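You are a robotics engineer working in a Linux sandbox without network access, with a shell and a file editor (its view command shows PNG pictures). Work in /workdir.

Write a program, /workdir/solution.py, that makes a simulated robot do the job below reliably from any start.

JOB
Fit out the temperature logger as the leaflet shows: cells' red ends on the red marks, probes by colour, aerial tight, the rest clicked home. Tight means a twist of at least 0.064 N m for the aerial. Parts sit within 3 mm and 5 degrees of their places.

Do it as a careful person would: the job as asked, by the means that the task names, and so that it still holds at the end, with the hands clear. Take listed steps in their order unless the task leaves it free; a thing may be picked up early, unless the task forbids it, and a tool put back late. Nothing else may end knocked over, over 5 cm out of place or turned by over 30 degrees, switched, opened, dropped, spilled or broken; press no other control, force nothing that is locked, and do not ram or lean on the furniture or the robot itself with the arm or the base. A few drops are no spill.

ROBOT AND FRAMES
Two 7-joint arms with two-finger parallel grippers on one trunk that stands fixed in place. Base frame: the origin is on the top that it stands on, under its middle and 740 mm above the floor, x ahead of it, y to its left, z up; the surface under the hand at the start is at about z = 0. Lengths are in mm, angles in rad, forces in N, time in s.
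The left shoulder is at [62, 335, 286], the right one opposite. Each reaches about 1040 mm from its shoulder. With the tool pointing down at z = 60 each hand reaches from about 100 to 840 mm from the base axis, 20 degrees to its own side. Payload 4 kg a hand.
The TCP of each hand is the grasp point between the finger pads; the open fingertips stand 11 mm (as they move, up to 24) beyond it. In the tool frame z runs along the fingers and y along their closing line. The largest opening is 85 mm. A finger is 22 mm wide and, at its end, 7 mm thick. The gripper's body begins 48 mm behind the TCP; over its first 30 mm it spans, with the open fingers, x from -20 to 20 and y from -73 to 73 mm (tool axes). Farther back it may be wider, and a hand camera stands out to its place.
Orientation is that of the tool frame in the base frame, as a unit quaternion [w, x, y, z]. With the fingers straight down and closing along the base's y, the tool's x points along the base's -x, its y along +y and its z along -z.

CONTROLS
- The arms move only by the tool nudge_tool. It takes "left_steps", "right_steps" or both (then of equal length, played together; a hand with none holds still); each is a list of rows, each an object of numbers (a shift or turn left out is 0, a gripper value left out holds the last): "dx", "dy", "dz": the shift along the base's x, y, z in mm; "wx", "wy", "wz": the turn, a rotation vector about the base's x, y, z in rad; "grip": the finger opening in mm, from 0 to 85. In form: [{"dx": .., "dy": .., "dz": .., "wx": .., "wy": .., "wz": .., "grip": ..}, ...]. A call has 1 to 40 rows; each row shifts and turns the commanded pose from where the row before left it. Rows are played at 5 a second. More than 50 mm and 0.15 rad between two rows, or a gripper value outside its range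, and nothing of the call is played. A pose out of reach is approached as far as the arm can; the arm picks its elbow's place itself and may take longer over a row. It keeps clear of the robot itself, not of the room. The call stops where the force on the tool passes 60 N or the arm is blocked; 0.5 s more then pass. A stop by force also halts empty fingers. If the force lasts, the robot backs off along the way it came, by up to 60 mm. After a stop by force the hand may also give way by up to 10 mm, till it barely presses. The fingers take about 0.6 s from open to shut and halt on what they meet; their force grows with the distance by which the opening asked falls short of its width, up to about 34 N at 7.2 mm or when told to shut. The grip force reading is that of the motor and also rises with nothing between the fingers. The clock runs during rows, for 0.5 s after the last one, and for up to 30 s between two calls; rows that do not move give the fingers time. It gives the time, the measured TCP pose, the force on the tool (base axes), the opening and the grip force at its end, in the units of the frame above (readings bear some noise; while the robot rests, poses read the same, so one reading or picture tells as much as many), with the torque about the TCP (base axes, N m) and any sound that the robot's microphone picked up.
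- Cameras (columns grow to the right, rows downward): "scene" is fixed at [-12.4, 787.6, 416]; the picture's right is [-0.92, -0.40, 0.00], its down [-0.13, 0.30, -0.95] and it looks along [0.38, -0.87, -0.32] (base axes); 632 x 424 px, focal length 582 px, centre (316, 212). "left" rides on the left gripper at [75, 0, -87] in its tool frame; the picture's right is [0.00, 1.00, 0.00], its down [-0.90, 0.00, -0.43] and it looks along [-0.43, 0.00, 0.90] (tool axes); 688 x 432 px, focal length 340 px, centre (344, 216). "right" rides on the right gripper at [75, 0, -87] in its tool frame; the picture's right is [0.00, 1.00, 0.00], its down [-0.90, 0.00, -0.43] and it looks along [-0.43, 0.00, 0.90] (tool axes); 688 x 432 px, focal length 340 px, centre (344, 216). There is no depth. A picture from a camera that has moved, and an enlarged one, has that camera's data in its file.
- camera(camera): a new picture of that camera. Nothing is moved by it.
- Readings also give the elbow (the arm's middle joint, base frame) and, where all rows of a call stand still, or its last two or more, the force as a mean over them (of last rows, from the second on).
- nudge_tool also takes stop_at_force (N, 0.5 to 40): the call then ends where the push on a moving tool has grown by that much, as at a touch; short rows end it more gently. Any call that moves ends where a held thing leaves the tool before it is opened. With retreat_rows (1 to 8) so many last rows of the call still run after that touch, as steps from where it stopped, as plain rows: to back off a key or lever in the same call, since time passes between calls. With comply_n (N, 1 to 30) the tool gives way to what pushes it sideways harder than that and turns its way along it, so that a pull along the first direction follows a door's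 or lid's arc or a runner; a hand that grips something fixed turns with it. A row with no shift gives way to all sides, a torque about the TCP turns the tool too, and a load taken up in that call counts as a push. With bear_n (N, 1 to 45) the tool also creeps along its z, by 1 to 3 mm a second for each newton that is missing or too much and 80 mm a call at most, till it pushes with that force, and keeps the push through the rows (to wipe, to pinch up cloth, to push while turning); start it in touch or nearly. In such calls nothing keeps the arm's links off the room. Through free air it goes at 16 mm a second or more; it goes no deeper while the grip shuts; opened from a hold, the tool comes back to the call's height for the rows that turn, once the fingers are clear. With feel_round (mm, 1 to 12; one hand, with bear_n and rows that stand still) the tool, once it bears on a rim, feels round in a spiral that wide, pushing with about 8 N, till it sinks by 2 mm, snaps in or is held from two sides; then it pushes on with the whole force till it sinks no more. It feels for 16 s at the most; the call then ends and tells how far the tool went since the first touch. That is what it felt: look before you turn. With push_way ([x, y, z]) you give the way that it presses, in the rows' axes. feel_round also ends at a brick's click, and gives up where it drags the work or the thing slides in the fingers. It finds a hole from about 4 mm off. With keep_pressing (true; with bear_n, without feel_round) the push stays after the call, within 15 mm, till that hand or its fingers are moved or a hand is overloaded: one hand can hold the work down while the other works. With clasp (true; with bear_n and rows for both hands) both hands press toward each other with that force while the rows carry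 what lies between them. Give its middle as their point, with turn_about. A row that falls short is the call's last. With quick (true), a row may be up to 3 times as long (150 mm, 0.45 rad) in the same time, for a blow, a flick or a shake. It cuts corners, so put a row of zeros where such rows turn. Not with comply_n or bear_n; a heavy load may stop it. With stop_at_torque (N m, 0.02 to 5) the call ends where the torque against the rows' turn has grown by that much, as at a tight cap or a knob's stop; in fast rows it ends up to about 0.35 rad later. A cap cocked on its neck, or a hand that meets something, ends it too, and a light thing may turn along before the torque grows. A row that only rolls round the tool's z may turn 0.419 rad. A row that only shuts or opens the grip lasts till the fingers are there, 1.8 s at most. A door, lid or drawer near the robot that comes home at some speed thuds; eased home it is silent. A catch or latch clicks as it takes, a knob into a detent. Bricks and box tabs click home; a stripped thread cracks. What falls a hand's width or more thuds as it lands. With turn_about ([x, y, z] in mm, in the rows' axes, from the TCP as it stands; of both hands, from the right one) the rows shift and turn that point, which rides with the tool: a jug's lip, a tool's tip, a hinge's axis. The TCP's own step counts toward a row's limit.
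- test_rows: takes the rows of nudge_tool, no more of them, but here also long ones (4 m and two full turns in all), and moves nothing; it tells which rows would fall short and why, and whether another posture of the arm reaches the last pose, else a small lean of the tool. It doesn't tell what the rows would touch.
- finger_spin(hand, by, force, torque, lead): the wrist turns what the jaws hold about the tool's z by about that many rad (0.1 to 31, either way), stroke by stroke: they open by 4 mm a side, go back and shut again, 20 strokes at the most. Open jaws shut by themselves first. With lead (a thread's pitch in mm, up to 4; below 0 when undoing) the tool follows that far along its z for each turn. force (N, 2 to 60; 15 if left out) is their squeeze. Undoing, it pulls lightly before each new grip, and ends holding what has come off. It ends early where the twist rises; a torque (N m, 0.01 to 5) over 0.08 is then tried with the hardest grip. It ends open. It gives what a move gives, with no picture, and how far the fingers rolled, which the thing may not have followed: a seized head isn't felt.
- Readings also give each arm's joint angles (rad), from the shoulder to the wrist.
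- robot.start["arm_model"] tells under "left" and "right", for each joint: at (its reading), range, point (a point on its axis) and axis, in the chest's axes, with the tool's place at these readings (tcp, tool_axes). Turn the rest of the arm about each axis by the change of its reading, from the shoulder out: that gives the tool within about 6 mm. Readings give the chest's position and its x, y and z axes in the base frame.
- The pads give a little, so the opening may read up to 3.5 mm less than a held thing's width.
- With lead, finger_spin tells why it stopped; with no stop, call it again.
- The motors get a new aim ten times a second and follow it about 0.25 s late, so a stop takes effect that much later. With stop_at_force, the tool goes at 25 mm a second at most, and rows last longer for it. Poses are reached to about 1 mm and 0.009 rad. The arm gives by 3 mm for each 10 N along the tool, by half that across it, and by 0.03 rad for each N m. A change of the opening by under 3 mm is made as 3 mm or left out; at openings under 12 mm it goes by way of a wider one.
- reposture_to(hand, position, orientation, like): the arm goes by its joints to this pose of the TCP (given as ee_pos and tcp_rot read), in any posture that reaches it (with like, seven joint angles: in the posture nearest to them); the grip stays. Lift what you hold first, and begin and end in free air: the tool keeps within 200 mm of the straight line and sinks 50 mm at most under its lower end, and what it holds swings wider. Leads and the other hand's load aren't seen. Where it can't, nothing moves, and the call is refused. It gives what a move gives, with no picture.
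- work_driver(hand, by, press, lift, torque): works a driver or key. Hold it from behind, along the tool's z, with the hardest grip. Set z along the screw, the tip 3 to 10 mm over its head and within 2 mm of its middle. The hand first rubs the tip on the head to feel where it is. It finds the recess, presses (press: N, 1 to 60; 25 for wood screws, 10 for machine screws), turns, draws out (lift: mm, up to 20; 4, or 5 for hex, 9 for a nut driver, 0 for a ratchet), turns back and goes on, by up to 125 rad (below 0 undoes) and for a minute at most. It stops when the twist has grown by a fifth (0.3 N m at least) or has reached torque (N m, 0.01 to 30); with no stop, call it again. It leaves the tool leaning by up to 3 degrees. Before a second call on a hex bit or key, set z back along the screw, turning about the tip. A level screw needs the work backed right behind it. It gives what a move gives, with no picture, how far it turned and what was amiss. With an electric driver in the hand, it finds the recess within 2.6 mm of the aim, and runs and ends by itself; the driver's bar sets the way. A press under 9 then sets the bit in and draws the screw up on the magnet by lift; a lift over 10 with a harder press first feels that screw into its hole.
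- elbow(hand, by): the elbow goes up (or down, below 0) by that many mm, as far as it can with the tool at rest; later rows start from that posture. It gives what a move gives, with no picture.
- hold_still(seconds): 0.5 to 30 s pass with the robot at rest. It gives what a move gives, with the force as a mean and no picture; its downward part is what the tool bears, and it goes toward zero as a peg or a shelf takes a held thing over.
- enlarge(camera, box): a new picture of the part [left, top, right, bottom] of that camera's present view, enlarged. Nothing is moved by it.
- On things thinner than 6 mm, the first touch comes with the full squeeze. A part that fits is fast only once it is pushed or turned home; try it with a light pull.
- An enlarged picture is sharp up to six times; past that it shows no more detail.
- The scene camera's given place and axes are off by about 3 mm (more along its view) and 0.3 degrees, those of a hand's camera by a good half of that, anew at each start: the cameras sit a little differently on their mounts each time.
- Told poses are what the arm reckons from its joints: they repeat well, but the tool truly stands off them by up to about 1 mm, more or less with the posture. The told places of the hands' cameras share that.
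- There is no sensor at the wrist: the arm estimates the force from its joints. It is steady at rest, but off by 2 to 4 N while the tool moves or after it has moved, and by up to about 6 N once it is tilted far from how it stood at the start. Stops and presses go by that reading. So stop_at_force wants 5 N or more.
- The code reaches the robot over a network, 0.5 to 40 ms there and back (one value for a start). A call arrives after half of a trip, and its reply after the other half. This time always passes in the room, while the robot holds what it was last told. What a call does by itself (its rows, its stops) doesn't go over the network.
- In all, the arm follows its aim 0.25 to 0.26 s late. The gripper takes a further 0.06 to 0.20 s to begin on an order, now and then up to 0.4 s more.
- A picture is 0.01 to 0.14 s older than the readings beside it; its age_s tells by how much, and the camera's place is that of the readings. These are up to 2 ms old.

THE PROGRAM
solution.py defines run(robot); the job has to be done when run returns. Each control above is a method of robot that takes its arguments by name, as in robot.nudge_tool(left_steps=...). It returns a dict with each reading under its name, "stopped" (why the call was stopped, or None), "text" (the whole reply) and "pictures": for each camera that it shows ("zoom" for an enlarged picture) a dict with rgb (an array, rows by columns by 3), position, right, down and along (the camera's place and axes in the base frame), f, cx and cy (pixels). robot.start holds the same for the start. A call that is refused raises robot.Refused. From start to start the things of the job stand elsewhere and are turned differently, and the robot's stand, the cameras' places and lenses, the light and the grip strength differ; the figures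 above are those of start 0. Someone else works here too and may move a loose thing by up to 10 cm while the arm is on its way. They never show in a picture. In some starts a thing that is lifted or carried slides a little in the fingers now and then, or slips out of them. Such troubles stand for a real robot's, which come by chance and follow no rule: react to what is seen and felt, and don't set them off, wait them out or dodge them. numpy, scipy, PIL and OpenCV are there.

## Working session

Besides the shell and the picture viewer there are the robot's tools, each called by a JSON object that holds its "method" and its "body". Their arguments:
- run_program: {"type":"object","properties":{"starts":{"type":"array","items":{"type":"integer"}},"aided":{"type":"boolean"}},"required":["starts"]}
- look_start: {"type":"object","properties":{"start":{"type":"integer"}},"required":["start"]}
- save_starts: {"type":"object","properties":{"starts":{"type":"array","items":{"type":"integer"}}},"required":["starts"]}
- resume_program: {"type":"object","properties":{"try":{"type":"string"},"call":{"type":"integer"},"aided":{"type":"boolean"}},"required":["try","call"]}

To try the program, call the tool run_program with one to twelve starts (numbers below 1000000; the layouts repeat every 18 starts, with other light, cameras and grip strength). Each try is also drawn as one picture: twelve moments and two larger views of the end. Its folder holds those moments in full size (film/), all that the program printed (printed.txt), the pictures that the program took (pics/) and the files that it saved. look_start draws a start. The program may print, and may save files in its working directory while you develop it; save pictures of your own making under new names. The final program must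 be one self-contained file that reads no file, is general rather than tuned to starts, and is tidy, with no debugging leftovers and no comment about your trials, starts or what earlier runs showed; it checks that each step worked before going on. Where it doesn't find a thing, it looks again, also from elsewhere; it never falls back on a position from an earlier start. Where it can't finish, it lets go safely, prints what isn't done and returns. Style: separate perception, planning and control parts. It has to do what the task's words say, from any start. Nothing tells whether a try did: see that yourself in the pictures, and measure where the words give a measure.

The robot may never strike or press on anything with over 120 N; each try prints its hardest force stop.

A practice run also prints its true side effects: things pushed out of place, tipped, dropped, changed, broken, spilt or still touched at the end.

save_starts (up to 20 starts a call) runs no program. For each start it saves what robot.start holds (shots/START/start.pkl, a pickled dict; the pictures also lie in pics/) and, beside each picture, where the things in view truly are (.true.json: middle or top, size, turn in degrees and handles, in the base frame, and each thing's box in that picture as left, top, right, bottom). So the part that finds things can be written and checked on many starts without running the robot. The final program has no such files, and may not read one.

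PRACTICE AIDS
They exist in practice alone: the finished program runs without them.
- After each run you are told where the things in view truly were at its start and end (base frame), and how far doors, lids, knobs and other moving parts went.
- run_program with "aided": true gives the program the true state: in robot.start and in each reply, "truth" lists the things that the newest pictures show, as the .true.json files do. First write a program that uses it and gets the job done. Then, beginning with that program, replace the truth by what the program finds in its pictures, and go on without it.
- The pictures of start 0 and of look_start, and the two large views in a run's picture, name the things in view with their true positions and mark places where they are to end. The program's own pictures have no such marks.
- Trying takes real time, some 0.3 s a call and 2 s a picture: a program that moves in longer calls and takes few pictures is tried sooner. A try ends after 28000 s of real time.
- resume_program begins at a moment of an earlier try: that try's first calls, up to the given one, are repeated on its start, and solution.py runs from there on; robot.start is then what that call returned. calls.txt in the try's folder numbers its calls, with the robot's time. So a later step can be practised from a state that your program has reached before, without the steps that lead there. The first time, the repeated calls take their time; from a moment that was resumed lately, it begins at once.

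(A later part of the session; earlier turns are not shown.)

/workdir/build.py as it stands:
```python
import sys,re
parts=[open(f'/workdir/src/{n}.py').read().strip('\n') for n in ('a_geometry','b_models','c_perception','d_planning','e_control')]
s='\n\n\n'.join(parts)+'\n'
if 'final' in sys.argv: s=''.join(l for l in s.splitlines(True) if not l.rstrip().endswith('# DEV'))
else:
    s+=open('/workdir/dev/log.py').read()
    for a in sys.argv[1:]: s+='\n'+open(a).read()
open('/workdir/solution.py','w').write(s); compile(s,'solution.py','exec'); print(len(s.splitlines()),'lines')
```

```bash
cd /workdir && grep -E "^\[(46[5-9]|47[0-9]|48[0-9]|49[0-5]) " runs/025_start105/log.txt | cut -c1-260; echo; grep -E "^(47[0-9]) " runs/025_start105/trace.txt | cut -c1-260;  echo; grep -E "^(53[5-9]|54[0-9]) " runs/025_start106/trace.txt | cut -c1-260
```

```text
[466 817s] in hand green probe firm [-0.2  0.8 -0.2] ry0.0 0.60 ERR[1.1 0.4 1.1] slid [-1.3  0.8  1.9] ry-0.0 0.57 ERR[ 1.8 -0.4 -1. ]  #81
[466 817s] track case [249.8  23.1  27.8] tilt0 0.68 True <2v> ERR[-0.2 -1.6] #82
[466 817s] aim [ 0.1 -1.4  0.5]r[-0.  0. -0.] 
[474 827s] touch [ 0.6 -0.1  9. ] [0.5, 2.6, -1.7] 
[475 838s] reply nudge_tool None stopped in row 3 (right hand): it sank and bears again, or is held from two sides; the commanded pose is now the measured one {'the right tool went since the first touch': [2.3, -1.0, -2.1]} 
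[475 838s] bore [237.4 -18.6  67.4]r[ -68.2 -163.     0.2] [-0.1, 2.0, -1.3] 
[476 839s] felt [ 2.7 -0.9  4. ] [-0.5, 2.4, -0.9] 0 
[477 841s] reply nudge_tool snap None {} 
[477 841s] bore [237.3 -18.6  63.9]r[ -68.2 -162.9    0.4] [-3.4, -1.6, 23.2] 
[478 842s] pushed [ 2.6 -0.9  0.6] [-1.6, 1.5, 6.8] 1 
[489 852s] track case [250.   23.2  27.7] tilt0 0.70 True <3v> ERR[-0.1 -1.5] #83
[489 852s] track green probe [236.3 -17.4  66.2] tilt0 0.53 True <3v> ERR[0.3 0.6 1.2] #84
[489 852s] misfit green probe 1.08 0.97 0.00 True 

470 822.2 nudge_tool right 3 [-0.3  0.2 -0.4]   -> [235.0, -17.8, 80.5] F [0.7, 2.0, 0.0] T [-0.35, -0.07, 0.14] gap 16.0  
471 823.3 nudge_tool right 3 [-0.3  0.1  0.4]   -> [234.1, -17.5, 81.2] F [0.8, 2.4, 0.0] T [-0.52, -0.02, 0.13] gap 16.0  
472 824.4 nudge_tool right 3 [ 0.6 -0.2 -0.3]   -> [235.2, -17.7, 81.1] F [0.3, 1.8, -0.3] T [-0.36, 0.0, 0.08] gap 16.0  
473 826.1 nudge_tool right 9 [ -0.5   0.  -17.7]  {'stop_at_force': 5} -> [235.2, -17.8, 73.8] F [0.3, 2.5, 1.6] T [-0.5, -0.07, 0.07] gap 16.0  stopped in row 6 (right hand): the force on the tool changed by as much as was asked; the 
474 827.1 nudge_tool right 6 [ -0.5   0.1 -10.4]  {'stop_at_force': 5} -> [235.3, -17.8, 72.4] F [0.5, 2.6, -1.7] T [-0.46, -0.21, 0.13] gap 16.0  stopped in row 3 (right hand): the force on the tool changed by as much as was asked; the 
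475 838.1 nudge_tool right 3 [0 0 0]  {'bear_n': 22, 'push_way': [0, 0, -1], 'feel_round': 3} -> [237.4, -18.6, 67.4] F [-0.1, 2.0, -1.3] T [-0.57, -0.13, 0.2] gap 16.0  stopped in row 3 (right hand): it sank and bears again, or is held from two sides; the com
476 839.3 nudge_tool right 3 [0. 0. 0.]   -> [237.4, -18.6, 67.4] F [-0.5, 2.4, -0.9] T [-0.59, -0.11, 0.23] gap 16.0  
477 841.4 nudge_tool right 8 [0 0 0]  {'bear_n': 22, 'push_way': [0, 0, -1]} -> [237.3, -18.6, 63.9] F [-3.4, -1.6, 23.2] T [-0.66, -0.02, 0.25] gap 16.0 snap 
478 842.5 nudge_tool right 3 [0.  0.  6.4]   -> [237.3, -18.6, 64.0] F [-1.6, 1.5, 6.8] T [-0.53, -0.09, 0.27] gap 16.0  
479 844.2 nudge_tool right 3 [0 0 0] [27.8]  -> [237.3, -18.7, 63.9] F [-0.1, 2.5, 0.3] T [-0.46, -0.06, 0.25] gap 27.3  

535 911.3 nudge_tool left 3 [-0.4 -0.4 -0.9]   -> [308.6, 160.9, 87.5] F [0.8, -0.4, -0.3] T [-0.09, 0.07, -0.06] gap 15.5  
536 912.4 nudge_tool left 3 [-0.1  0.  -5. ]   -> [308.4, 160.7, 82.6] F [0.8, -0.8, 0.3] T [0.06, -0.01, 0.05] gap 15.5  
537 913.9 nudge_tool left 9 [  0.1   0.2 -17.6]  {'stop_at_force': 5} -> [308.4, 160.3, 77.8] F [1.9, 0.5, 0.0] T [-0.16, 0.29, -0.05] gap 15.5  stopped in row 5 (left hand): the force on the tool changed by as much as was asked; the c
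538 915.0 nudge_tool left 7 [  0.1   0.6 -12.8]  {'stop_at_force': 5} -> [308.2, 160.1, 76.2] F [2.3, 0.3, -4.0] T [-0.17, 0.23, -0.03] gap 15.5  stopped in row 3 (left hand): the force on the tool changed by as much as was asked; the c
539 916.2 nudge_tool left 6 [  0.3   0.8 -11.2]  {'stop_at_force': 5} -> [308.3, 160.1, 74.0] F [2.2, 0.0, -2.4] T [-0.08, 0.29, -0.14] gap 15.5  stopped in row 4 (left hand): the force on the tool changed by as much as was asked; the c
540 924.8 nudge_tool left 3 [0 0 0]  {'bear_n': 22, 'push_way': [0, 0, -1], 'feel_round': 3} -> [308.1, 162.7, 72.4] F [2.2, -0.8, -0.5] T [0.08, 0.26, -0.05] gap 15.5  stopped in row 3 (left hand): it sank and bears again, or is held from two sides; the comm
541 926.0 nudge_tool left 3 [0. 0. 0.]   -> [308.1, 162.7, 72.4] F [2.3, -1.0, -0.7] T [0.08, 0.27, -0.04] gap 15.5  
542 928.1 nudge_tool left 8 [0 0 0]  {'bear_n': 22, 'push_way': [0, 0, -1]} -> [308.2, 162.7, 71.8] F [-0.5, 1.2, 21.9] T [0.07, 0.41, 0.02] gap 15.5  
543 929.2 nudge_tool left 3 [0. 0. 6.]   -> [308.2, 162.7, 71.8] F [1.8, -0.2, 4.0] T [0.1, 0.33, 0.02] gap 15.5  
544 936.5 nudge_tool left 3 [0 0 0]  {'bear_n': 22, 'push_way': [0, 0, -1], 'feel_round': 3} -> [306.0, 161.1, 71.9] F [2.1, 1.2, 0.5] T [-0.21, 0.32, -0.01] gap 15.5  stopped in row 3 (left hand): it sank and bears again, or is held from two sides; the comm
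545 937.6 nudge_tool left 3 [0. 0. 0.]   -> [306.0, 161.0, 71.9] F [2.3, 1.4, 0.0] T [-0.21, 0.31, 0.0] gap 15.5  
546 939.0 nudge_tool left 3 [0 0 0] [27.8]  -> [306.0, 161.0, 71.9] F [1.7, 1.0, -0.6] T [-0.19, 0.24, -0.02] gap 27.5  
547 939.0 test_rows left 8 [-47.   81.2 125.8]  
548 940.7 nudge_tool left 5 [ 0.   0.  73.9]   -> [306.2, 161.4, 145.4] F [0.0, 0.2, -0.4] T [-0.11, -0.11, -0.05] gap 27.5  
549 942.9 nudge_tool left 8 [-47.2  80.8  52.3] [85.0]  -> [258.9, 241.7, 197.7] F [2.0, 0.1, -0.3] T [-0.06, 0.3, 0.04] gap 84.8  
```

```bash
cd /workdir && python build.py dev/drop.py
```

```text
2376 lines
```

{"method": "run_program", "body": {"starts": [107,108,109,110,111,112], "aided": true}}

```text
start 107: the program ran to its end; ended at 1599 s after 934 calls; force stops 0; side effects: none; picture: runs/026_start107/film.png
truly, at the start (base frame, mm): logger case middle [271.0, 109.0, 29.0], turned 22.0 degrees; lithium cell middle [344.0, 391.0, 23.0], turned -2.0 degrees; lithium cell middle [378.0, 237.0, 13.0], turned -128.0 degrees; battery cover middle [447.0, 422.0, 27.0], turned 122.0 degrees; display module middle [254.0, -124.0, 12.0], turned 51.0 degrees; memory stick middle [354.0, -188.0, 16.0], turned 106.0 degrees; aerial middle [381.0, -221.0, 53.0], turned -85.0 degrees; red probe middle [428.0, -148.0, 55.0], turned -85.0 degrees; yellow probe middle [435.0, -223.0, 55.0], turned -85.0 degrees; green probe middle [425.0, -110.0, 55.0], turned -85.0 degrees; purple probe middle [432.0, -185.0, 55.0], turned -85.0 degrees; logger leaflet middle [620.0, 95.0, 133.0], turned -91.0 degrees; probe board middle [372.0, -172.0, 13.0], turned -85.0 degrees; battery board middle [378.0, 355.0, 7.0], turned -92.0 degrees
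truly, at the end (base frame, mm): logger case middle [271.0, 109.0, 29.0], turned 22.0 degrees; battery cover middle [289.0, 64.0, 52.0], turned -158.0 degrees; display module middle [221.0, 85.0, 40.0], turned 23.0 degrees; memory stick middle [300.0, 118.0, 48.0], turned 22.0 degrees; aerial middle [333.0, 180.0, 82.0], turned -87.0 degrees; red probe middle [177.0, 116.0, 65.0], turned -21.0 degrees; yellow probe middle [212.0, 130.0, 65.0], turned -96.0 degrees; green probe middle [247.0, 145.0, 65.0], turned -125.0 degrees; purple probe middle [283.0, 159.0, 65.0], turned 59.0 degrees; battery board middle [378.0, 355.0, 7.0], turned -92.0 degrees
Setback: the cover slipped out of the fingers.
Setback: the memory stick slipped out of the fingers.
Setback: the purple probe slipped out of the fingers.
Setback: there is no room to take hold of the purple probe.
Setback: there is no room to take hold of the purple probe.
Setback: the purple probe slipped out of the fingers.
Setback: the yellow probe slipped out of the fingers.
Setback: the red probe slipped out of the fingers.
[847 1474s] no way left True [199.6 -61.4  56.5]r[-143.9   -2.   -74.9] [-1.574, -0.81, -2.194, 1.496, -0.686, 1.192, -1.557] 
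Setback: the red probe slipped out of the fingers.
All parts are fitted.

start 108: the program ran to its end; ended at 1425 s after 839 calls; force stops 0; side effects: none; picture: runs/026_start108/film.png
truly, at the start (base frame, mm): logger case middle [352.0, 6.0, 29.0], turned -100.0 degrees; lithium cell middle [343.0, 308.0, 23.0], turned -3.0 degrees; lithium cell middle [263.0, 113.0, 13.0], turned 163.0 degrees; battery cover middle [440.0, 303.0, 28.0], turned -118.0 degrees; display module middle [260.0, -161.0, 12.0], turned 24.0 degrees; memory stick middle [369.0, -217.0, 16.0], turned 150.0 degrees; aerial middle [351.0, -304.0, 53.0], turned -96.0 degrees; red probe middle [411.0, -240.0, 55.0], turned -96.0 degrees; yellow probe middle [404.0, -316.0, 55.0], turned -96.0 degrees; green probe middle [415.0, -203.0, 55.0], turned -96.0 degrees; purple probe middle [407.0, -278.0, 55.0], turned -96.0 degrees; logger leaflet middle [587.0, -47.0, 133.0], turned -94.0 degrees; probe board middle [352.0, -254.0, 13.0], turned -96.0 degrees; battery board middle [376.0, 272.0, 7.0], turned -93.0 degrees
truly, at the end (base frame, mm): logger case middle [352.0, 6.0, 29.0], turned -100.0 degrees; battery cover middle [304.0, 15.0, 52.0], turned -100.0 degrees; display module middle [359.0, 61.0, 40.0], turned -100.0 degrees; memory stick middle [344.0, -22.0, 48.0], turned 81.0 degrees; aerial middle [378.0, -84.0, 82.0], turned -128.0 degrees; red probe middle [408.0, 83.0, 65.0], turned -148.0 degrees; yellow probe middle [402.0, 44.0, 65.0], turned -99.0 degrees; green probe middle [395.0, 7.0, 65.0], turned -97.0 degrees; purple probe middle [388.0, -31.0, 65.0], turned -102.0 degrees
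Setback: the cover slipped out of the fingers.
Setback: the memory stick slipped out of the fingers.
Setback: the aerial slipped out of the fingers.
Setback: the red probe slipped out of the fingers.
All parts are fitted.

start 109: the program ran to its end; ended at 1457 s after 834 calls; force stops 0; side effects: none; picture: runs/026_start109/film.png
truly, at the start (base frame, mm): logger case middle [172.0, 111.0, 29.0], turned 69.0 degrees; lithium cell middle [233.0, 525.0, 13.0], turned -180.0 degrees; lithium cell middle [316.0, 365.0, 23.0], turned 4.0 degrees; battery cover middle [337.0, 423.0, 27.0], turned 143.0 degrees; display module middle [235.0, -100.0, 22.0], turned -54.0 degrees; memory stick middle [333.0, -251.0, 6.0], turned -113.0 degrees; aerial middle [233.0, -191.0, 53.0], turned -90.0 degrees; red probe middle [287.0, -122.0, 55.0], turned -90.0 degrees; yellow probe middle [287.0, -198.0, 55.0], turned -90.0 degrees; green probe middle [287.0, -84.0, 55.0], turned -90.0 degrees; purple probe middle [287.0, -160.0, 55.0], turned -90.0 degrees; logger leaflet middle [510.0, 15.0, 133.0], turned -92.0 degrees; probe board middle [229.0, -141.0, 13.0], turned -90.0 degrees; battery board middle [278.0, 354.0, 7.0], turned -81.0 degrees
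truly, at the end (base frame, mm): logger case middle [172.0, 111.0, 29.0], turned 69.0 degrees; battery cover middle [218.0, 94.0, 52.0], turned 69.0 degrees; display module middle [155.0, 58.0, 40.0], turned 69.0 degrees; memory stick middle [186.0, 138.0, 48.0], turned 69.0 degrees; aerial middle [164.0, 205.0, 82.0], turned -90.0 degrees; red probe middle [104.0, 48.0, 65.0], turned 26.0 degrees; yellow probe middle [117.0, 83.0, 65.0], turned -89.0 degrees; green probe middle [130.0, 119.0, 65.0], turned -96.0 degrees; purple probe middle [144.0, 154.0, 65.0], turned -97.0 degrees; battery board middle [278.0, 354.0, 7.0], turned -81.0 degrees
Setback: the cover slipped out of the fingers.
[312 510s] no way left True [155.9  59.1  84.9]r[-176.9   33.1   -0. ] [2.733, -1.325, 1.672, 2.403, 1.73, 0.874, -0.522] 
Setback: the memory stick slipped out of the fingers.
Setback: the aerial slipped out of the fingers.
Setback: the red probe slipped out of the fingers.
All parts are fitted.

start 110: the program ran to its end; ended at 1077 s after 546 calls; force stops 0; side effects: none; picture: runs/026_start110/film.png
truly, at the start (base frame, mm): logger case middle [213.0, 102.0, 29.0], turned -156.0 degrees; lithium cell middle [237.0, 416.0, 23.0], turned 136.0 degrees; lithium cell middle [196.0, 283.0, 23.0], turned -85.0 degrees; battery cover middle [329.0, 416.0, 26.0], turned 75.0 degrees; display module middle [183.0, -73.0, 22.0], turned 81.0 degrees; memory stick middle [350.0, -185.0, 6.0], turned -24.0 degrees; aerial middle [241.0, -197.0, 53.0], turned -98.0 degrees; red probe middle [304.0, -136.0, 55.0], turned -98.0 degrees; yellow probe middle [293.0, -211.0, 55.0], turned -98.0 degrees; green probe middle [309.0, -98.0, 55.0], turned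 -98.0 degrees; purple probe middle [298.0, -173.0, 55.0], turned -98.0 degrees; logger leaflet middle [494.0, 194.0, 133.0], turned -94.0 degrees; battery board middle [262.0, 342.0, 7.0], turned -79.0 degrees; probe board middle [244.0, -147.0, 13.0], turned -98.0 degrees
truly, at the end (base frame, mm): logger case middle [213.0, 102.0, 29.0], turned -156.0 degrees; lithium cell middle [219.0, 158.0, 49.0], turned -155.0 degrees; lithium cell middle [167.0, 135.0, 49.0], turned -156.0 degrees; battery cover middle [193.0, 146.0, 52.0], turned 24.0 degrees; display module middle [546.0, -436.0, 12.0], turned -33.0 degrees; memory stick middle [350.0, -185.0, 6.0], turned -24.0 degrees; aerial middle [241.0, -197.0, 53.0], turned -98.0 degrees; red probe middle [304.0, -136.0, 55.0], turned -98.0 degrees; yellow probe middle [293.0, -211.0, 55.0], turned -98.0 degrees; green probe middle [309.0, -98.0, 55.0], turned -98.0 degrees; purple probe middle [298.0, -173.0, 55.0], turned -98.0 degrees; battery board middle [262.0, 342.0, 7.0], turned -79.0 degrees
Setback: the cover slipped out of the fingers.
Setback: the cover could not be brought into its seat.
Setback: the display slipped out of the fingers.
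Setback: the display slipped out of the fingers.
Setback: there is no place to look from.
Setback: there is no place to look from.
Setback: there is no place to look from.
Setback: there is no place to look from.
Setback: there is no place to look from.
Setback: there is no place to look from.
Setback: there is no place to look from.
Setback: there is no place to look from.
Setback: there is no place to look from.
Not fitted: display, memory stick, aerial, purple probe, green probe, yellow probe, red probe.

start 111: the program ran to its end; ended at 1650 s after 942 calls; force stops 0; side effects: none; picture: runs/026_start111/film.png
truly, at the start (base frame, mm): logger case middle [278.0, 12.0, 29.0], turned 100.0 degrees; lithium cell middle [341.0, 291.0, 23.0], turned -12.0 degrees; lithium cell middle [317.0, 195.0, 23.0], turned 0.0 degrees; battery cover middle [412.0, 241.0, 26.0], turned -102.0 degrees; display module middle [278.0, -184.0, 17.0], turned 16.0 degrees; memory stick middle [438.0, -170.0, 13.0], turned 80.0 degrees; aerial middle [373.0, -310.0, 53.0], turned -78.0 degrees; red probe middle [411.0, -231.0, 55.0], turned -78.0 degrees; yellow probe middle [428.0, -306.0, 55.0], turned -78.0 degrees; green probe middle [403.0, -194.0, 55.0], turned -78.0 degrees; purple probe middle [419.0, -269.0, 55.0], turned -78.0 degrees; logger leaflet middle [606.0, -29.0, 133.0], turned -97.0 degrees; probe board middle [359.0, -263.0, 13.0], turned -78.0 degrees; battery board middle [368.0, 250.0, 7.0], turned -102.0 degrees
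truly, at the end (base frame, mm): logger case middle [271.0, 34.0, 29.0], turned 95.0 degrees; battery cover middle [320.0, 38.0, 52.0], turned -85.0 degrees; display module middle [279.0, -20.0, 40.0], turned 95.0 degrees; memory stick middle [272.0, 64.0, 48.0], turned 95.0 degrees; aerial middle [222.0, 114.0, 82.0], turned -90.0 degrees; red probe middle [237.0, -54.0, 65.0], turned -144.0 degrees; yellow probe middle [233.0, -16.0, 65.0], turned 104.0 degrees; green probe middle [230.0, 22.0, 65.0], turned 32.0 degrees; purple probe middle [227.0, 60.0, 65.0], turned -71.0 degrees
Setback: the cover slipped out of the fingers.
[287 449s] no way right True [ 268.8 -149.1   63.4]r[123.8 -93.8  37.6] [2.983, -0.864, 1.37, 2.433, 0.941, 1.169, -1.689] 
Setback: the display slipped out of the fingers.
Setback: there is no room to take hold of the display.
Setback: the aerial has slid in the fingers.
Setback: the aerial has slid in the fingers.
Setback: the green probe slipped out of the fingers.
Setback: the yellow probe slipped out of the fingers.
[839 1497s] no way left True [ 175.7 -191.1   54.4]r[158.3  -1.6  84.6] [1.59, 0.005, 2.293, 1.632, -0.007, 1.511, -0.866] 
All parts are fitted.

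start 112: the program ran to its end; ended at 1294 s after 672 calls; force stops 0; side effects: none; picture: runs/026_start112/film.png
truly, at the start (base frame, mm): logger case middle [307.0, -5.0, 29.0], turned -151.0 degrees; lithium cell middle [334.0, 390.0, 13.0], turned -5.0 degrees; lithium cell middle [334.0, 296.0, 23.0], turned -11.0 degrees; battery cover middle [418.0, 302.0, 28.0], turned 90.0 degrees; display module middle [354.0, -155.0, 17.0], turned 175.0 degrees; memory stick middle [280.0, -164.0, 6.0], turned -33.0 degrees; aerial middle [367.0, -322.0, 53.0], turned -95.0 degrees; red probe middle [426.0, -258.0, 55.0], turned -95.0 degrees; yellow probe middle [420.0, -333.0, 55.0], turned -95.0 degrees; green probe middle [430.0, -220.0, 55.0], turned -95.0 degrees; purple probe middle [423.0, -296.0, 55.0], turned -95.0 degrees; logger leaflet middle [595.0, 3.0, 133.0], turned -85.0 degrees; battery board middle [360.0, 288.0, 7.0], turned -93.0 degrees
truly, at the end (base frame, mm): logger case middle [307.0, -5.0, 29.0], turned -151.0 degrees; battery cover middle [283.0, 38.0, 52.0], turned -151.0 degrees; display module middle [352.0, -152.0, 17.0], turned 174.0 degrees; memory stick middle [280.0, -164.0, 6.0], turned -33.0 degrees; aerial middle [367.0, -322.0, 53.0], turned -95.0 degrees; red probe middle [426.0, -258.0, 55.0], turned -95.0 degrees; yellow probe middle [420.0, -333.0, 55.0], turned -95.0 degrees; green probe middle [430.0, -220.0, 55.0], turned -95.0 degrees; purple probe middle [423.0, -296.0, 55.0], turned -95.0 degrees; battery board middle [360.0, 288.0, 7.0], turned -93.0 degrees

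[303 488s] no way right True [ 337.5 -462.5   45.9]r[-58.9 142.3  14.4] [-1.632, -1.361, -1.716, 1.733, -0.789, 1.382, -1.595] 
Setback: reposture_to was refused: it found no way there; nothing moved.
[334 557s] no way right True [ 337.5 -462.5   45.9]r[-58.9 142.3  14.4] [-1.62, -1.375, -1.7, 1.737, -0.801, 1.389, -1.581] 
Setback: reposture_to was refused: it found no way there; nothing moved.
[367 626s] no way right True [ 337.5 -462.5   45.9]r[-58.9 142.3  14.4] [-1.62, -1.368, -1.709, 1.74, -0.796, 1.381, -1.59] 
Setback: reposture_to was refused: it found no way there; nothing moved.
[400 695s] no way right True [ 337.5 -462.5   45.9]r[-58.9 142.3  14.4] [-1.62, -1.379, -1.695, 1.738, -0.805, 1.396, -1.583] 
Setback: reposture_to was refused: it found no way there; nothing moved.
[434 767s] no way right True [ 337.5 -462.5   45.9]r[-58.9 142.3  14.4] [-1.614, -1.398, -1.677, 1.731, -0.813, 1.414, -1.569] 
Setback: reposture_to was refused: it found no way there; nothing moved.
[465 836s] no way right True [ 337.5 -462.5   45.9]r[-58.9 142.3  14.4] [-1.6, -1.403, -1.665, 1.744, -0.827, 1.408, -1.559] 
Setback: reposture_to was refused: it found no way there; nothing moved.
[496 906s] no way right True [ 337.5 -462.5   45.9]r[-58.9 142.3  14.4] [-1.604, -1.419, -1.646, 1.74, -0.841, 1.431, -1.543] 
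Setback: reposture_to was refused: it found no way there; nothing moved.
[528 975s] no way right True [ 337.5 -462.5   45.9]r[-58.9 142.3  14.4] [-1.607, -1.424, -1.639, 1.735, -0.846, 1.445, -1.546] 
Setback: reposture_to was refused: it found no way there; nothing moved.
[558 1043s] no way right True [ 337.5 -462.5   45.9]r[-58.9 142.3  14.4] [-1.607, -1.435, -1.628, 1.731, -0.853, 1.457, -1.545] 
Setback: reposture_to was refused: it found no way there; nothing moved.
[589 1111s] no way right True [ 337.5 -462.5   45.9]r[-58.9 142.3  14.4] [-1.609, -1.443, -1.616, 1.731, -0.864, 1.47, -1.529] 
Setback: reposture_to was refused: it found no way there; nothing moved.
[619 1178s] no way right True [ 337.5 -462.5   45.9]r[-58.9 142.3  14.4] [-1.607, -1.456, -1.606, 1.728, -0.866, 1.482, -1.529] 
Setback: reposture_to was refused: it found no way there; nothing moved.
[649 1245s] no way right True [ 337.5 -462.5   45.9]r[-58.9 142.3  14.4] [-1.602, -1.468, -1.59, 1.731, -0.878, 1.494, -1.517] 
Setback: reposture_to was refused: it found no way there; nothing moved.
Not fitted: display, memory stick, aerial, purple probe, green probe, yellow probe, red probe.
```

```bash
cd /workdir; python build.py; grep -E "^\[(2[5-9][0-9]|3[0-3][0-9])[] ]" runs/026_start112/log.txt | cut -c1-420; echo; grep -E "^(28[5-9]|29[0-9]|30[0-9]|31[0-5]) " runs/026_start112/trace.txt | cut -c1-260
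```

```text
2339 lines
[250 404s] pick at cover [-0.1 -0.3  0.1]r[0.3 0.1 0.1] [-0.5, 2.0, -0.2] 
[251 405s] gripped 41.60 42 
[259 419s] in hand cover firm [0.4 0.6 0.3] ry0.0 0.56 ERR[-1.3 -0.3 -0.2] slid [-2.1  0.5  1.4] ry0.0 0.57 ERR[ 0.9  0.8 -1.3]  #52
[259 419s] track case [306.2  -4.5  27.9] tilt0 0.74 True <2v> ERR[ 0.2 -1.2] #53
[259 419s] aim [-0.5 -0.9 -0.1]r[-0.  -0.3 -0.1] 
[267 431s] touch [-0.5 -0.5  1.3] [-2.4, 0.9, 2.6] 
[268 433s] reply nudge_tool snap None {} 
[268 433s] bore [282.6  37.9  62.5]r[-44.9 173.9   0.2] [-6.6, 3.6, 23.7] 
[269 434s] pushed [-1.  -0.5  0.1] [-4.7, 0.2, 6.0] 1 
[280 445s] track case [306.1  -4.2  27.9] tilt0 0.76 True <3v> ERR[ 0. -1.] #54
[280 445s] track cover [282.4  38.8  52.3] tilt0 0.74 True <3v> ERR[-0.6  0.8  0.3] #55
[280 445s] misfit cover 0.15 0.45 0.00 True 
[282 453s] parked left [56.0, 351.9, 705.9] [-1.421, 0.061, -0.827, 1.583, 0.042, 1.515, -0.981] 
[291 462s] find display [ 354.1 -154.5   16.6] tilt90 0.53 True <3v> ERR[ 0.1  0.5 -0.4] #56
[291 462s] track memory stick [ 279.2 -163.     5.6] tilt90 0.53 True <3v> ERR[-0.8  1.  -0.4] #57
[291 462s] misfit display 179.47 -23.33 2.72 False 
[291 462s] move display right w54 cost 1.11 (0.26,0.19) lean 34,27 gaps 66,66 to [ 338.6 -461.4    8.5] 
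[294 476s] track display [ 354.  -154.8   16.6] tilt90 0.50 True <1v> ERR[ 0.   0.2 -0.4] #58
[300 485s] pick at display [-0.2 -1.1 -0. ]r[-0.2 -0.2 -0. ] [1.7, 2.2, -0.4] 
[301 486s] gripped 54.00 54 
[303 488s] test_rows right hand would fall short: row 14, 15 (row 14: joint 1 at its end (1 is at the shoulder); short by 9.0 mm and 0.035 rad; another posture of the arm reaches the last pose) 
[303 488s] no way right True [ 337.5 -462.5   45.9]r[-58.9 142.3  14.4] [-1.632, -1.361, -1.716, 1.733, -0.789, 1.382, -1.595] 
[303] [303 488s] no way right True [ 337.5 -462.5   45.9]r[-58.9 142.3  14.4] [-1.632, -1.361, -1.716, 1.733, -0.789, 1.382, -1.595] 
[304] Setback: reposture_to was refused: it found no way there; nothing moved.
[320 531s] find display [ 354.  -154.1   16.5] tilt90 0.52 True <3v> ERR[ 0.   0.9 -0.5] #59
[320 531s] track memory stick [ 279.  -163.     5.1] tilt90 0.53 True <3v> ERR[-1.   1.  -0.9] #60
[320 531s] misfit display 179.12 -23.51 2.72 False 
[320 531s] move display right w54 cost 1.11 (0.26,0.19) lean 34,27 gaps 66,66 to [ 338.6 -461.4    8.5] 
[324 544s] track display [ 353.8 -154.2   16.5] tilt90 0.47 True <1v> ERR[-0.2  0.8 -0.5] #61
[331 554s] pick at display [-0.2  0.1 -0.2]r[-0.1 -0.1 -0.1] [0.8, 3.6, 0.0] 
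[332 555s] gripped 54.00 54 
[334 557s] test_rows right hand would fall short: row 15, 16 (row 15: joint 1 at its end (1 is at the shoulder); short by 9.0 mm and 0.035 rad; another posture of the arm reaches the last pose) 
[334 557s] no way right True [ 337.5 -462.5   45.9]r[-58.9 142.3  14.4] [-1.62, -1.375, -1.7, 1.737, -0.801, 1.389, -1.581] 
[334] [334 557s] no way right True [ 337.5 -462.5   45.9]r[-58.9 142.3  14.4] [-1.62, -1.375, -1.7, 1.737, -0.801, 1.389, -1.581] 
[335] Setback: reposture_to was refused: it found no way there; nothing moved.

285 457.9 enlarge right    {'box': [40, 0, 374, 210]}
286 457.9 test_rows right 7 [  77.7 -108.3    0.2]  
287 459.9 nudge_tool right 7 [  77.7 -108.3    0.2] [85.0]  -> [352.6, -214.6, 137.3] F [0.8, 0.8, 0.3] T [0.07, 0.31, 0.09] gap 85.2  
288 459.9 enlarge right    {'box': [205, 176, 474, 345]}
289 459.9 test_rows right 7 [ 79.6 109.6  -0.4]  
290 461.9 nudge_tool right 7 [ 79.6 109.6  -0.4] [85.0]  -> [432.6, -104.8, 136.1] F [0.5, 1.5, -0.4] T [-0.23, 0.07, -0.08] gap 85.2  
291 461.9 enlarge right    {'box': [308, 0, 643, 210]}
292 461.9 test_rows right 8 [-75.1 -14.  -71.8]  
293 476.5 nudge_tool right 8 [-75.1 -14.  -71.8] [66.0]  -> [357.5, -118.6, 65.1] F [1.7, 1.4, -0.6] T [-0.24, 0.17, -0.16] gap 66.0  
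294 476.5 enlarge right    {'box': [198, 131, 482, 309]}
295 476.5 test_rows right 3 [ -2.4 -25.7  -0.8]  
296 477.8 nudge_tool right 3 [0.  0.  3.2]   -> [357.5, -118.4, 67.2] F [0.7, 2.5, -1.2] T [-0.33, 0.13, -0.1] gap 66.4  
297 478.9 nudge_tool right 3 [ -2.4 -25.9   1.1]   -> [355.0, -144.3, 69.0] F [1.8, 2.9, -0.9] T [-0.26, 0.43, -0.08] gap 66.0  
298 480.0 nudge_tool right 3 [ 0.1 -0.  -4.7]   -> [355.2, -144.4, 64.3] F [1.3, 1.8, -1.5] T [-0.22, 0.37, -0.05] gap 66.0  
299 483.7 nudge_tool right 16 [ -0.1   0.1 -35.9]  {'stop_at_force': 7.0} -> [354.8, -144.1, 28.4] F [0.5, 1.9, -1.9] T [-0.44, 0.05, 0.04] gap 66.0  
300 484.7 nudge_tool right 2 [ 0.3 -0.2 -2. ]  {'stop_at_force': 7.0} -> [356.2, -144.3, 26.4] F [1.7, 2.2, -0.4] T [-0.21, 0.22, -0.05] gap 66.0  
301 486.2 nudge_tool right 3 [0 0 0] [0.0]  -> [356.1, -144.7, 26.3] F [0.3, 2.3, -0.5] T [-0.19, 0.06, -0.05] gap 54.0  
302 487.9 nudge_tool right 6 [ 0.  0. 22.]   -> [356.2, -144.9, 48.5] F [0.0, 2.3, -1.5] T [-0.24, 0.0, -0.08] gap 54.0  
303 487.9 test_rows right 15 [ -18.7 -317.6   -2.6]  
304 490.5 nudge_tool right 10 [  0.    0.  331.5]   -> [355.0, -145.2, 379.4] F [0.7, 3.0, -2.0] T [-0.39, 0.17, -0.02] gap 54.0  
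305 499.2 nudge_tool right 40 [  0.    0.2 -99.7]  {'stop_at_force': 5} -> [355.6, -145.0, 278.5] F [2.1, 3.3, -1.6] T [-0.4, 0.28, -0.09] gap 54.0  
306 507.7 nudge_tool right 40 [  0.    0.2 -99.7]  {'stop_at_force': 5} -> [355.6, -144.8, 179.7] F [1.0, 3.0, 0.2] T [-0.14, 0.16, 0.09] gap 54.0  
307 516.2 nudge_tool right 40 [  0.    0.2 -99.7]  {'stop_at_force': 5} -> [356.0, -144.5, 79.2] F [0.5, 3.2, -0.4] T [-0.44, -0.1, -0.04] gap 54.0  
308 521.5 nudge_tool right 23 [  0.    0.1 -54.9]  {'stop_at_force': 5} -> [355.9, -145.1, 26.3] F [1.2, 2.3, 0.7] T [-0.04, 0.16, -0.1] gap 54.0  stopped in row 23 (right hand): the force on the tool changed by as much as was asked; the
309 522.5 nudge_tool right 2 [-0.8  0.5 -1. ]  {'stop_at_force': 5} -> [355.3, -144.9, 26.6] F [1.4, 2.2, 2.9] T [-0.13, 0.19, -0.13] gap 54.0  
310 523.8 nudge_tool right 3 [0 0 0] [61.0]  -> [355.3, -145.0, 25.6] F [1.5, 2.1, -0.3] T [-0.16, 0.28, -0.14] gap 60.8  
311 523.8 test_rows right 8 [ 77.4  40.1 110.8]  
312 525.3 nudge_tool right 4 [ 0.   0.  44.1]   -> [354.9, -145.6, 69.3] F [-0.4, 1.5, -0.2] T [-0.05, 0.02, 0.06] gap 60.8  
313 527.5 nudge_tool right 8 [77.8 40.7 67.1] [85.0]  -> [433.0, -104.3, 137.0] F [0.8, 2.0, -0.7] T [-0.23, 0.12, -0.04] gap 84.8  
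314 527.5 enlarge right    {'box': [308, 0, 641, 209]}
315 527.5 test_rows right 7 [ -78.8 -110.    -0.6]  
```

```bash
cd /workdir && grep -E "DROP|LIES| shove |Setback| move " runs/026_start110/log.txt | cut -c1-260; echo; grep -E "DROP|LIES| shove |Setback| move |case" runs/026_start111/log.txt | cut -c1-200
```

```text
[103 195s] move first cell right w26 cost 1.91 (0.00,0.15) lean 0,0 gaps 38,38 to [167.2 134.2  48.7] 
[150 264s] move second cell left w26 cost 1.24 (0.17,0.31) lean 19,11 gaps 38,38 to [219.1 157.6  48.5] 
[195 326s] move cover left w42 cost 1.74 (0.05,0.32) lean 8,11 gaps 54,54 to [193.  145.9  35.7] 
[210 353s] DROP cover across 21 35 [330.5 414.1 133.8] [-135.  -267.     0.9] 
[212 361s] LIES cover [([301.0, 284.0, 29.0], 172)] [195.5, 146.3, 134.8] [320.5, -520.0, 378.7] 
[214 365s] LIES cover [([301.0, 284.0, 29.0], 172)] [195.5, 146.3, 134.8] [320.5, -520.0, 378.7] 
[214] Setback: the cover slipped out of the fingers.
[232 386s] move cover right w42 cost 1.98 (0.06,0.15) lean 8,0 gaps 54,54 to [193.  145.9  35.7] 
[328] Setback: the cover could not be brought into its seat.
[347 667s] move cover right w42 cost 2.43 (0.28,0.58) lean 34,56 gaps 54,54 to [ 460. -384.   64.] 
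[380 761s] move cover right w42 cost 1.60 (0.58,0.26) lean 56,34 gaps 54,54 to [ 360. -340.    0.] 
[409 827s] move cover right w42 cost 1.03 (0.00,0.15) lean 0,0 gaps 54,54 to [193.4 145.8  35.7] 
[450 883s] move display right w54 cost 1.40 (0.10,0.16) lean 18,11 gaps 66,66 to [262.2 126.3  35.5] 
[462 903s] DROP display across 15 21 [171.5 -72.2 123.5] [ 90.9 198.1   0. ] 
[464 908s] LIES display [([364.0, -47.0, 12.0], 180)] [319.9, 520.4, 380.0] [262.2, 125.8, 123.0] 
[466 913s] LIES display [([364.0, -47.0, 12.0], 180)] [319.9, 520.4, 380.0] [262.2, 125.8, 123.0] 
[466] Setback: the display slipped out of the fingers.
[489 962s] move display None 
[489 962s] shove display right [406.  -41.6  31.3]r[-18.  156.2   3.6] [-39.   -9.1   0. ] 
[517 1018s] move display right w54 cost 2.43 (0.80,0.40) lean 45,45 gaps 66,66 to [ 460. -396.   17.] 
[535] Setback: the display slipped out of the fingers.
[544] Setback: there is no place to look from.
[544] Setback: there is no place to look from.
[544] Setback: there is no place to look from.
[544] Setback: there is no place to look from.
[544] Setback: there is no place to look from.
[544] Setback: there is no place to look from.
[544] Setback: there is no place to look from.
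[544] Setback: there is no place to look from.
[544] Setback: there is no place to look from.

[21 34s] find case [278.4  12.6  27.4] tilt0 0.51 True <6v> ERR[-1.6  0.2] #1
[39 75s] calibrate case [278.1  12.5  27.4] tilt0 0.67 [ 0.3 -0.3  1.1] <6v> ERR[-1.9  0.1] #3
[59 104s] calibrate case [278.3  11.8  27.4] tilt0 0.66 [ 0.5 -0.1  2. ] <6v> ERR[-1.6 -0.5] #4
[119 217s] move first cell left w26 cost 0.69 (0.00,0.15) lean 0,0 gaps 38,38 to [321.5  48.6  48.4] 
[133 243s] track case [278.   12.2  27.4] tilt0 0.71 True <2v> ERR[-2.  -0.1] #41
[153 265s] track case [277.9  12.3  27.2] tilt0 0.65 True <3v> ERR[-2.1 -0. ] #42
[162 273s] move second cell left w26 cost 0.70 (0.00,0.15) lean 0,0 gaps 38,38 to [331.1  -7.2  48.2] 
[176 298s] track case [278.1  12.7  27.3] tilt0 0.70 True <2v> ERR[-1.9  0.4] #47
[197 322s] track case [278.   12.5  27.3] tilt0 0.66 True <3v> ERR[-2.   0.2] #48
[206 331s] move cover left w42 cost 0.59 (0.00,0.15) lean 0,0 gaps 54,54 to [326.2  21.1  35.2] 
[217 355s] DROP cover across 8 20 [412.4 242.8 117.9] [ -86.2 -221.7    0. ] 
[219 360s] LIES cover [([368.0, 139.0, 23.0], 6)] [326.4, 22.1, 117.2] [320.9, -521.1, 380.1] 
[221 364s] LIES cover [([368.0, 139.0, 23.0], 6)] [326.4, 22.1, 117.2] [320.9, -521.1, 380.1] 
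[221] Setback: the cover slipped out of the fingers.
[239 382s] move cover left w42 cost 1.50 (0.04,0.31) lean 8,11 gaps 54,54 to [326.2  21.1  35.2] 
[255 410s] track case [278.   12.4  27.2] tilt0 0.71 True <2v> ERR[-2.  0.] #57
[275 434s] track case [277.9  12.5  27.2] tilt0 0.71 True <3v> ERR[-2.1  0.2] #58
[286 449s] move display right w54 cost 1.15 (0.26,0.19) lean 34,27 gaps 66,66 to [ 401.4 -458.6    8.5] 
[307 491s] DROP display across 10 23 [ 275.3 -173.4  156.5] [ 127.2 -284.1    0.1] 
[309 496s] LIES display [([368.0, -198.0, 22.0], 29)] [321.2, 520.3, 381.2] [401.6, -457.9, 156.8] 
[311 501s] LIES display [([368.0, -198.0, 22.0], 29)] [321.2, 520.3, 381.2] [401.6, -457.9, 156.8] 
[311] Setback: the display slipped out of the fingers.
[329 519s] move display None 
[329] Setback: there is no room to take hold of the display.
[339 558s] move display right w54 cost 1.33 (0.03,0.47) lean 6,22 gaps 66,66 to [290.4 -41.1  35.3] 
[354 586s] track case [278.5  12.1  27.4] tilt0 0.65 True <2v> ERR[-1.5 -0.3] #73
[375 610s] track case [278.4  11.9  27.4] tilt0 0.77 True <3v> ERR[-1.6 -0.5] #74
[388 624s] move memory stick right w19 cost 1.01 (0.12,0.00) lean 18,0 gaps 31,31 to [440.   48.5   6. ] 
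[420 679s] move memory stick left w19 cost 2.77 (0.64,0.77) lean 56,34 gaps 31,31 to [276.   41.9  35.4] 
[439 722s] track case [278.2  12.6  27.4] tilt0 0.50 True <2v> ERR[-1.7  0.2] #81
[460 746s] track case [278.   12.3  27.2] tilt0 0.63 True <3v> ERR[-2. -0.] #82
[471 762s] move aerial right w17 cost 2.50 (0.00,0.00) lean 0,0 gaps 29,29 to [222.   87.7  38.7] 
[490 805s] track case [278.8  11.7  27.5] tilt0 0.43 True <2v> ERR[-1.1 -0.7] #91
[501] Setback: the aerial has slid in the fingers.
[521 867s] move aerial right w17 cost 2.49 (0.00,0.00) lean 0,0 gaps 29,29 to [222.6  86.9  38.9] 
[536 899s] track case [279.1  11.3  27.5] tilt0 0.42 True <2v> ERR[-1.9 -1.1] #95
[541] Setback: the aerial has slid in the fingers.
[559 952s] move aerial right w17 cost 2.50 (0.00,0.00) lean 0,0 gaps 29,29 to [223.   86.6  38.9] 
[573 981s] track case [275.2  10.2  27.5] tilt0 0.12 False <2v> ERR[  2.2 -24. ] #99
[583 996s] track case [273.6   7.1  27.5] tilt0 0.18 False <3v> ERR[  0.6 -27. ] #100
[583 996s] find case [271.4  33.7  27.5] tilt0 0.47 True <3v> ERR[-1.6 -0.4] #101
[588 1009s] track case [271.9  33.   27.6] tilt0 0.45 True <2v> ERR[-1.1 -1.2] #103
[614 1154s] track case [271.6  33.4  27.4] tilt0 0.61 True <3v> ERR[-1.4 -0.8] #104
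[623 1162s] move purple probe right w15.8 cost 0.73 (0.00,0.00) lean 0,0 gaps 27.8,27.8 to [227.2  59.7  35.4] 
[641 1197s] track case [271.8  34.3  27.4] tilt0 0.74 True <2v> ERR[-1.2  0.1] #112
[661 1221s] track case [271.7  33.9  27.5] tilt0 0.73 True <3v> ERR[-1.3 -0.3] #113
[670 1229s] move green probe right w15.8 cost 0.62 (0.00,0.00) lean 0,0 gaps 27.8,27.8 to [230.5  22.3  35.5] 
[680 1250s] DROP green probe across 7 22 [ 403.5 -194.4  124.1] [-173.   216.7   -0.2] 
[682 1255s] LIES green probe [([277.0, -159.0, 8.0], 90)] [320.9, 519.4, 378.8] [230.7, 21.6, 123.9] 
[684 1260s] LIES green probe [([277.0, -159.0, 8.0], 90)] [320.9, 519.4, 378.8] [230.7, 21.6, 123.9] 
[684] Setback: the green probe slipped out of the fingers.
[703 1277s] move green probe None 
[703 1277s] shove green probe right [ 336.7 -163.    26.7]r[ 113.9 -139.4   -0. ] [-39.2   8.    0. ] 
[723 1314s] move green probe right w15.8 cost 0.71 (0.00,0.00) lean 0,0 gaps 27.8,27.8 to [440.   30.6   7.9] 
[753 1359s] move green probe left w15.8 cost 2.83 (0.66,0.77) lean 56,34 gaps 27.8,27.8 to [230.5  22.3  35.5] 
[774 1399s] track case [271.3  34.6  27.4] tilt0 0.61 True <2v> ERR[-1.7  0.5] #127
[793 1421s] track case [271.1  34.2  27.4] tilt0 0.58 True <3v> ERR[-1.9  0.1] #128
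[804 1435s] move yellow probe right w15.8 cost 1.01 (0.00,0.46) lean 0,0 gaps 27.8,22.8 to [233.2 -15.2  35.4] 
[814 1458s] DROP yellow probe across 16 26 [ 427.6 -305.1  150.4] [-194.4  289.9    0.1] 
[816 1464s] LIES yellow probe [([222.0, -192.0, 8.0], 90)] [320.5, 520.6, 379.0] [233.1, -15.5, 150.4] 
[818 1468s] LIES yellow probe [([222.0, -192.0, 8.0], 90)] [320.5, 520.6, 379.0] [233.1, -15.5, 150.4] 
[818] Setback: the yellow probe slipped out of the fingers.
[836 1484s] move yellow probe left w15.8 cost 3.61 (0.63,0.77) lean 56,34 gaps 27.8,27.8 to [233.2 -15.2  35.4] 
[862 1535s] track case [271.3  34.4  27.4] tilt0 0.40 True <2v> ERR[-1.7  0.3] #138
[883 1560s] track case [271.2  34.6  27.2] tilt0 0.57 True <3v> ERR[-1.7  0.4] #139
[894 1576s] move red probe right w15.8 cost 0.93 (0.05,0.16) lean 11,11 gaps 27.8,27.8 to [236.6 -52.7  35.2] 
[910 1611s] track case [271.6  34.2  27.3] tilt0 0.59 True <2v> ERR[-1.4  0. ] #144
[931 1635s] track case [271.6  34.   27.3] tilt0 0.64 True <3v> ERR[-1.4 -0.2] #145
[940 1643s] track case [271.5  33.5  27.6] tilt0 0.54 True <3v> ERR[-1.4 -0.7] #147
```

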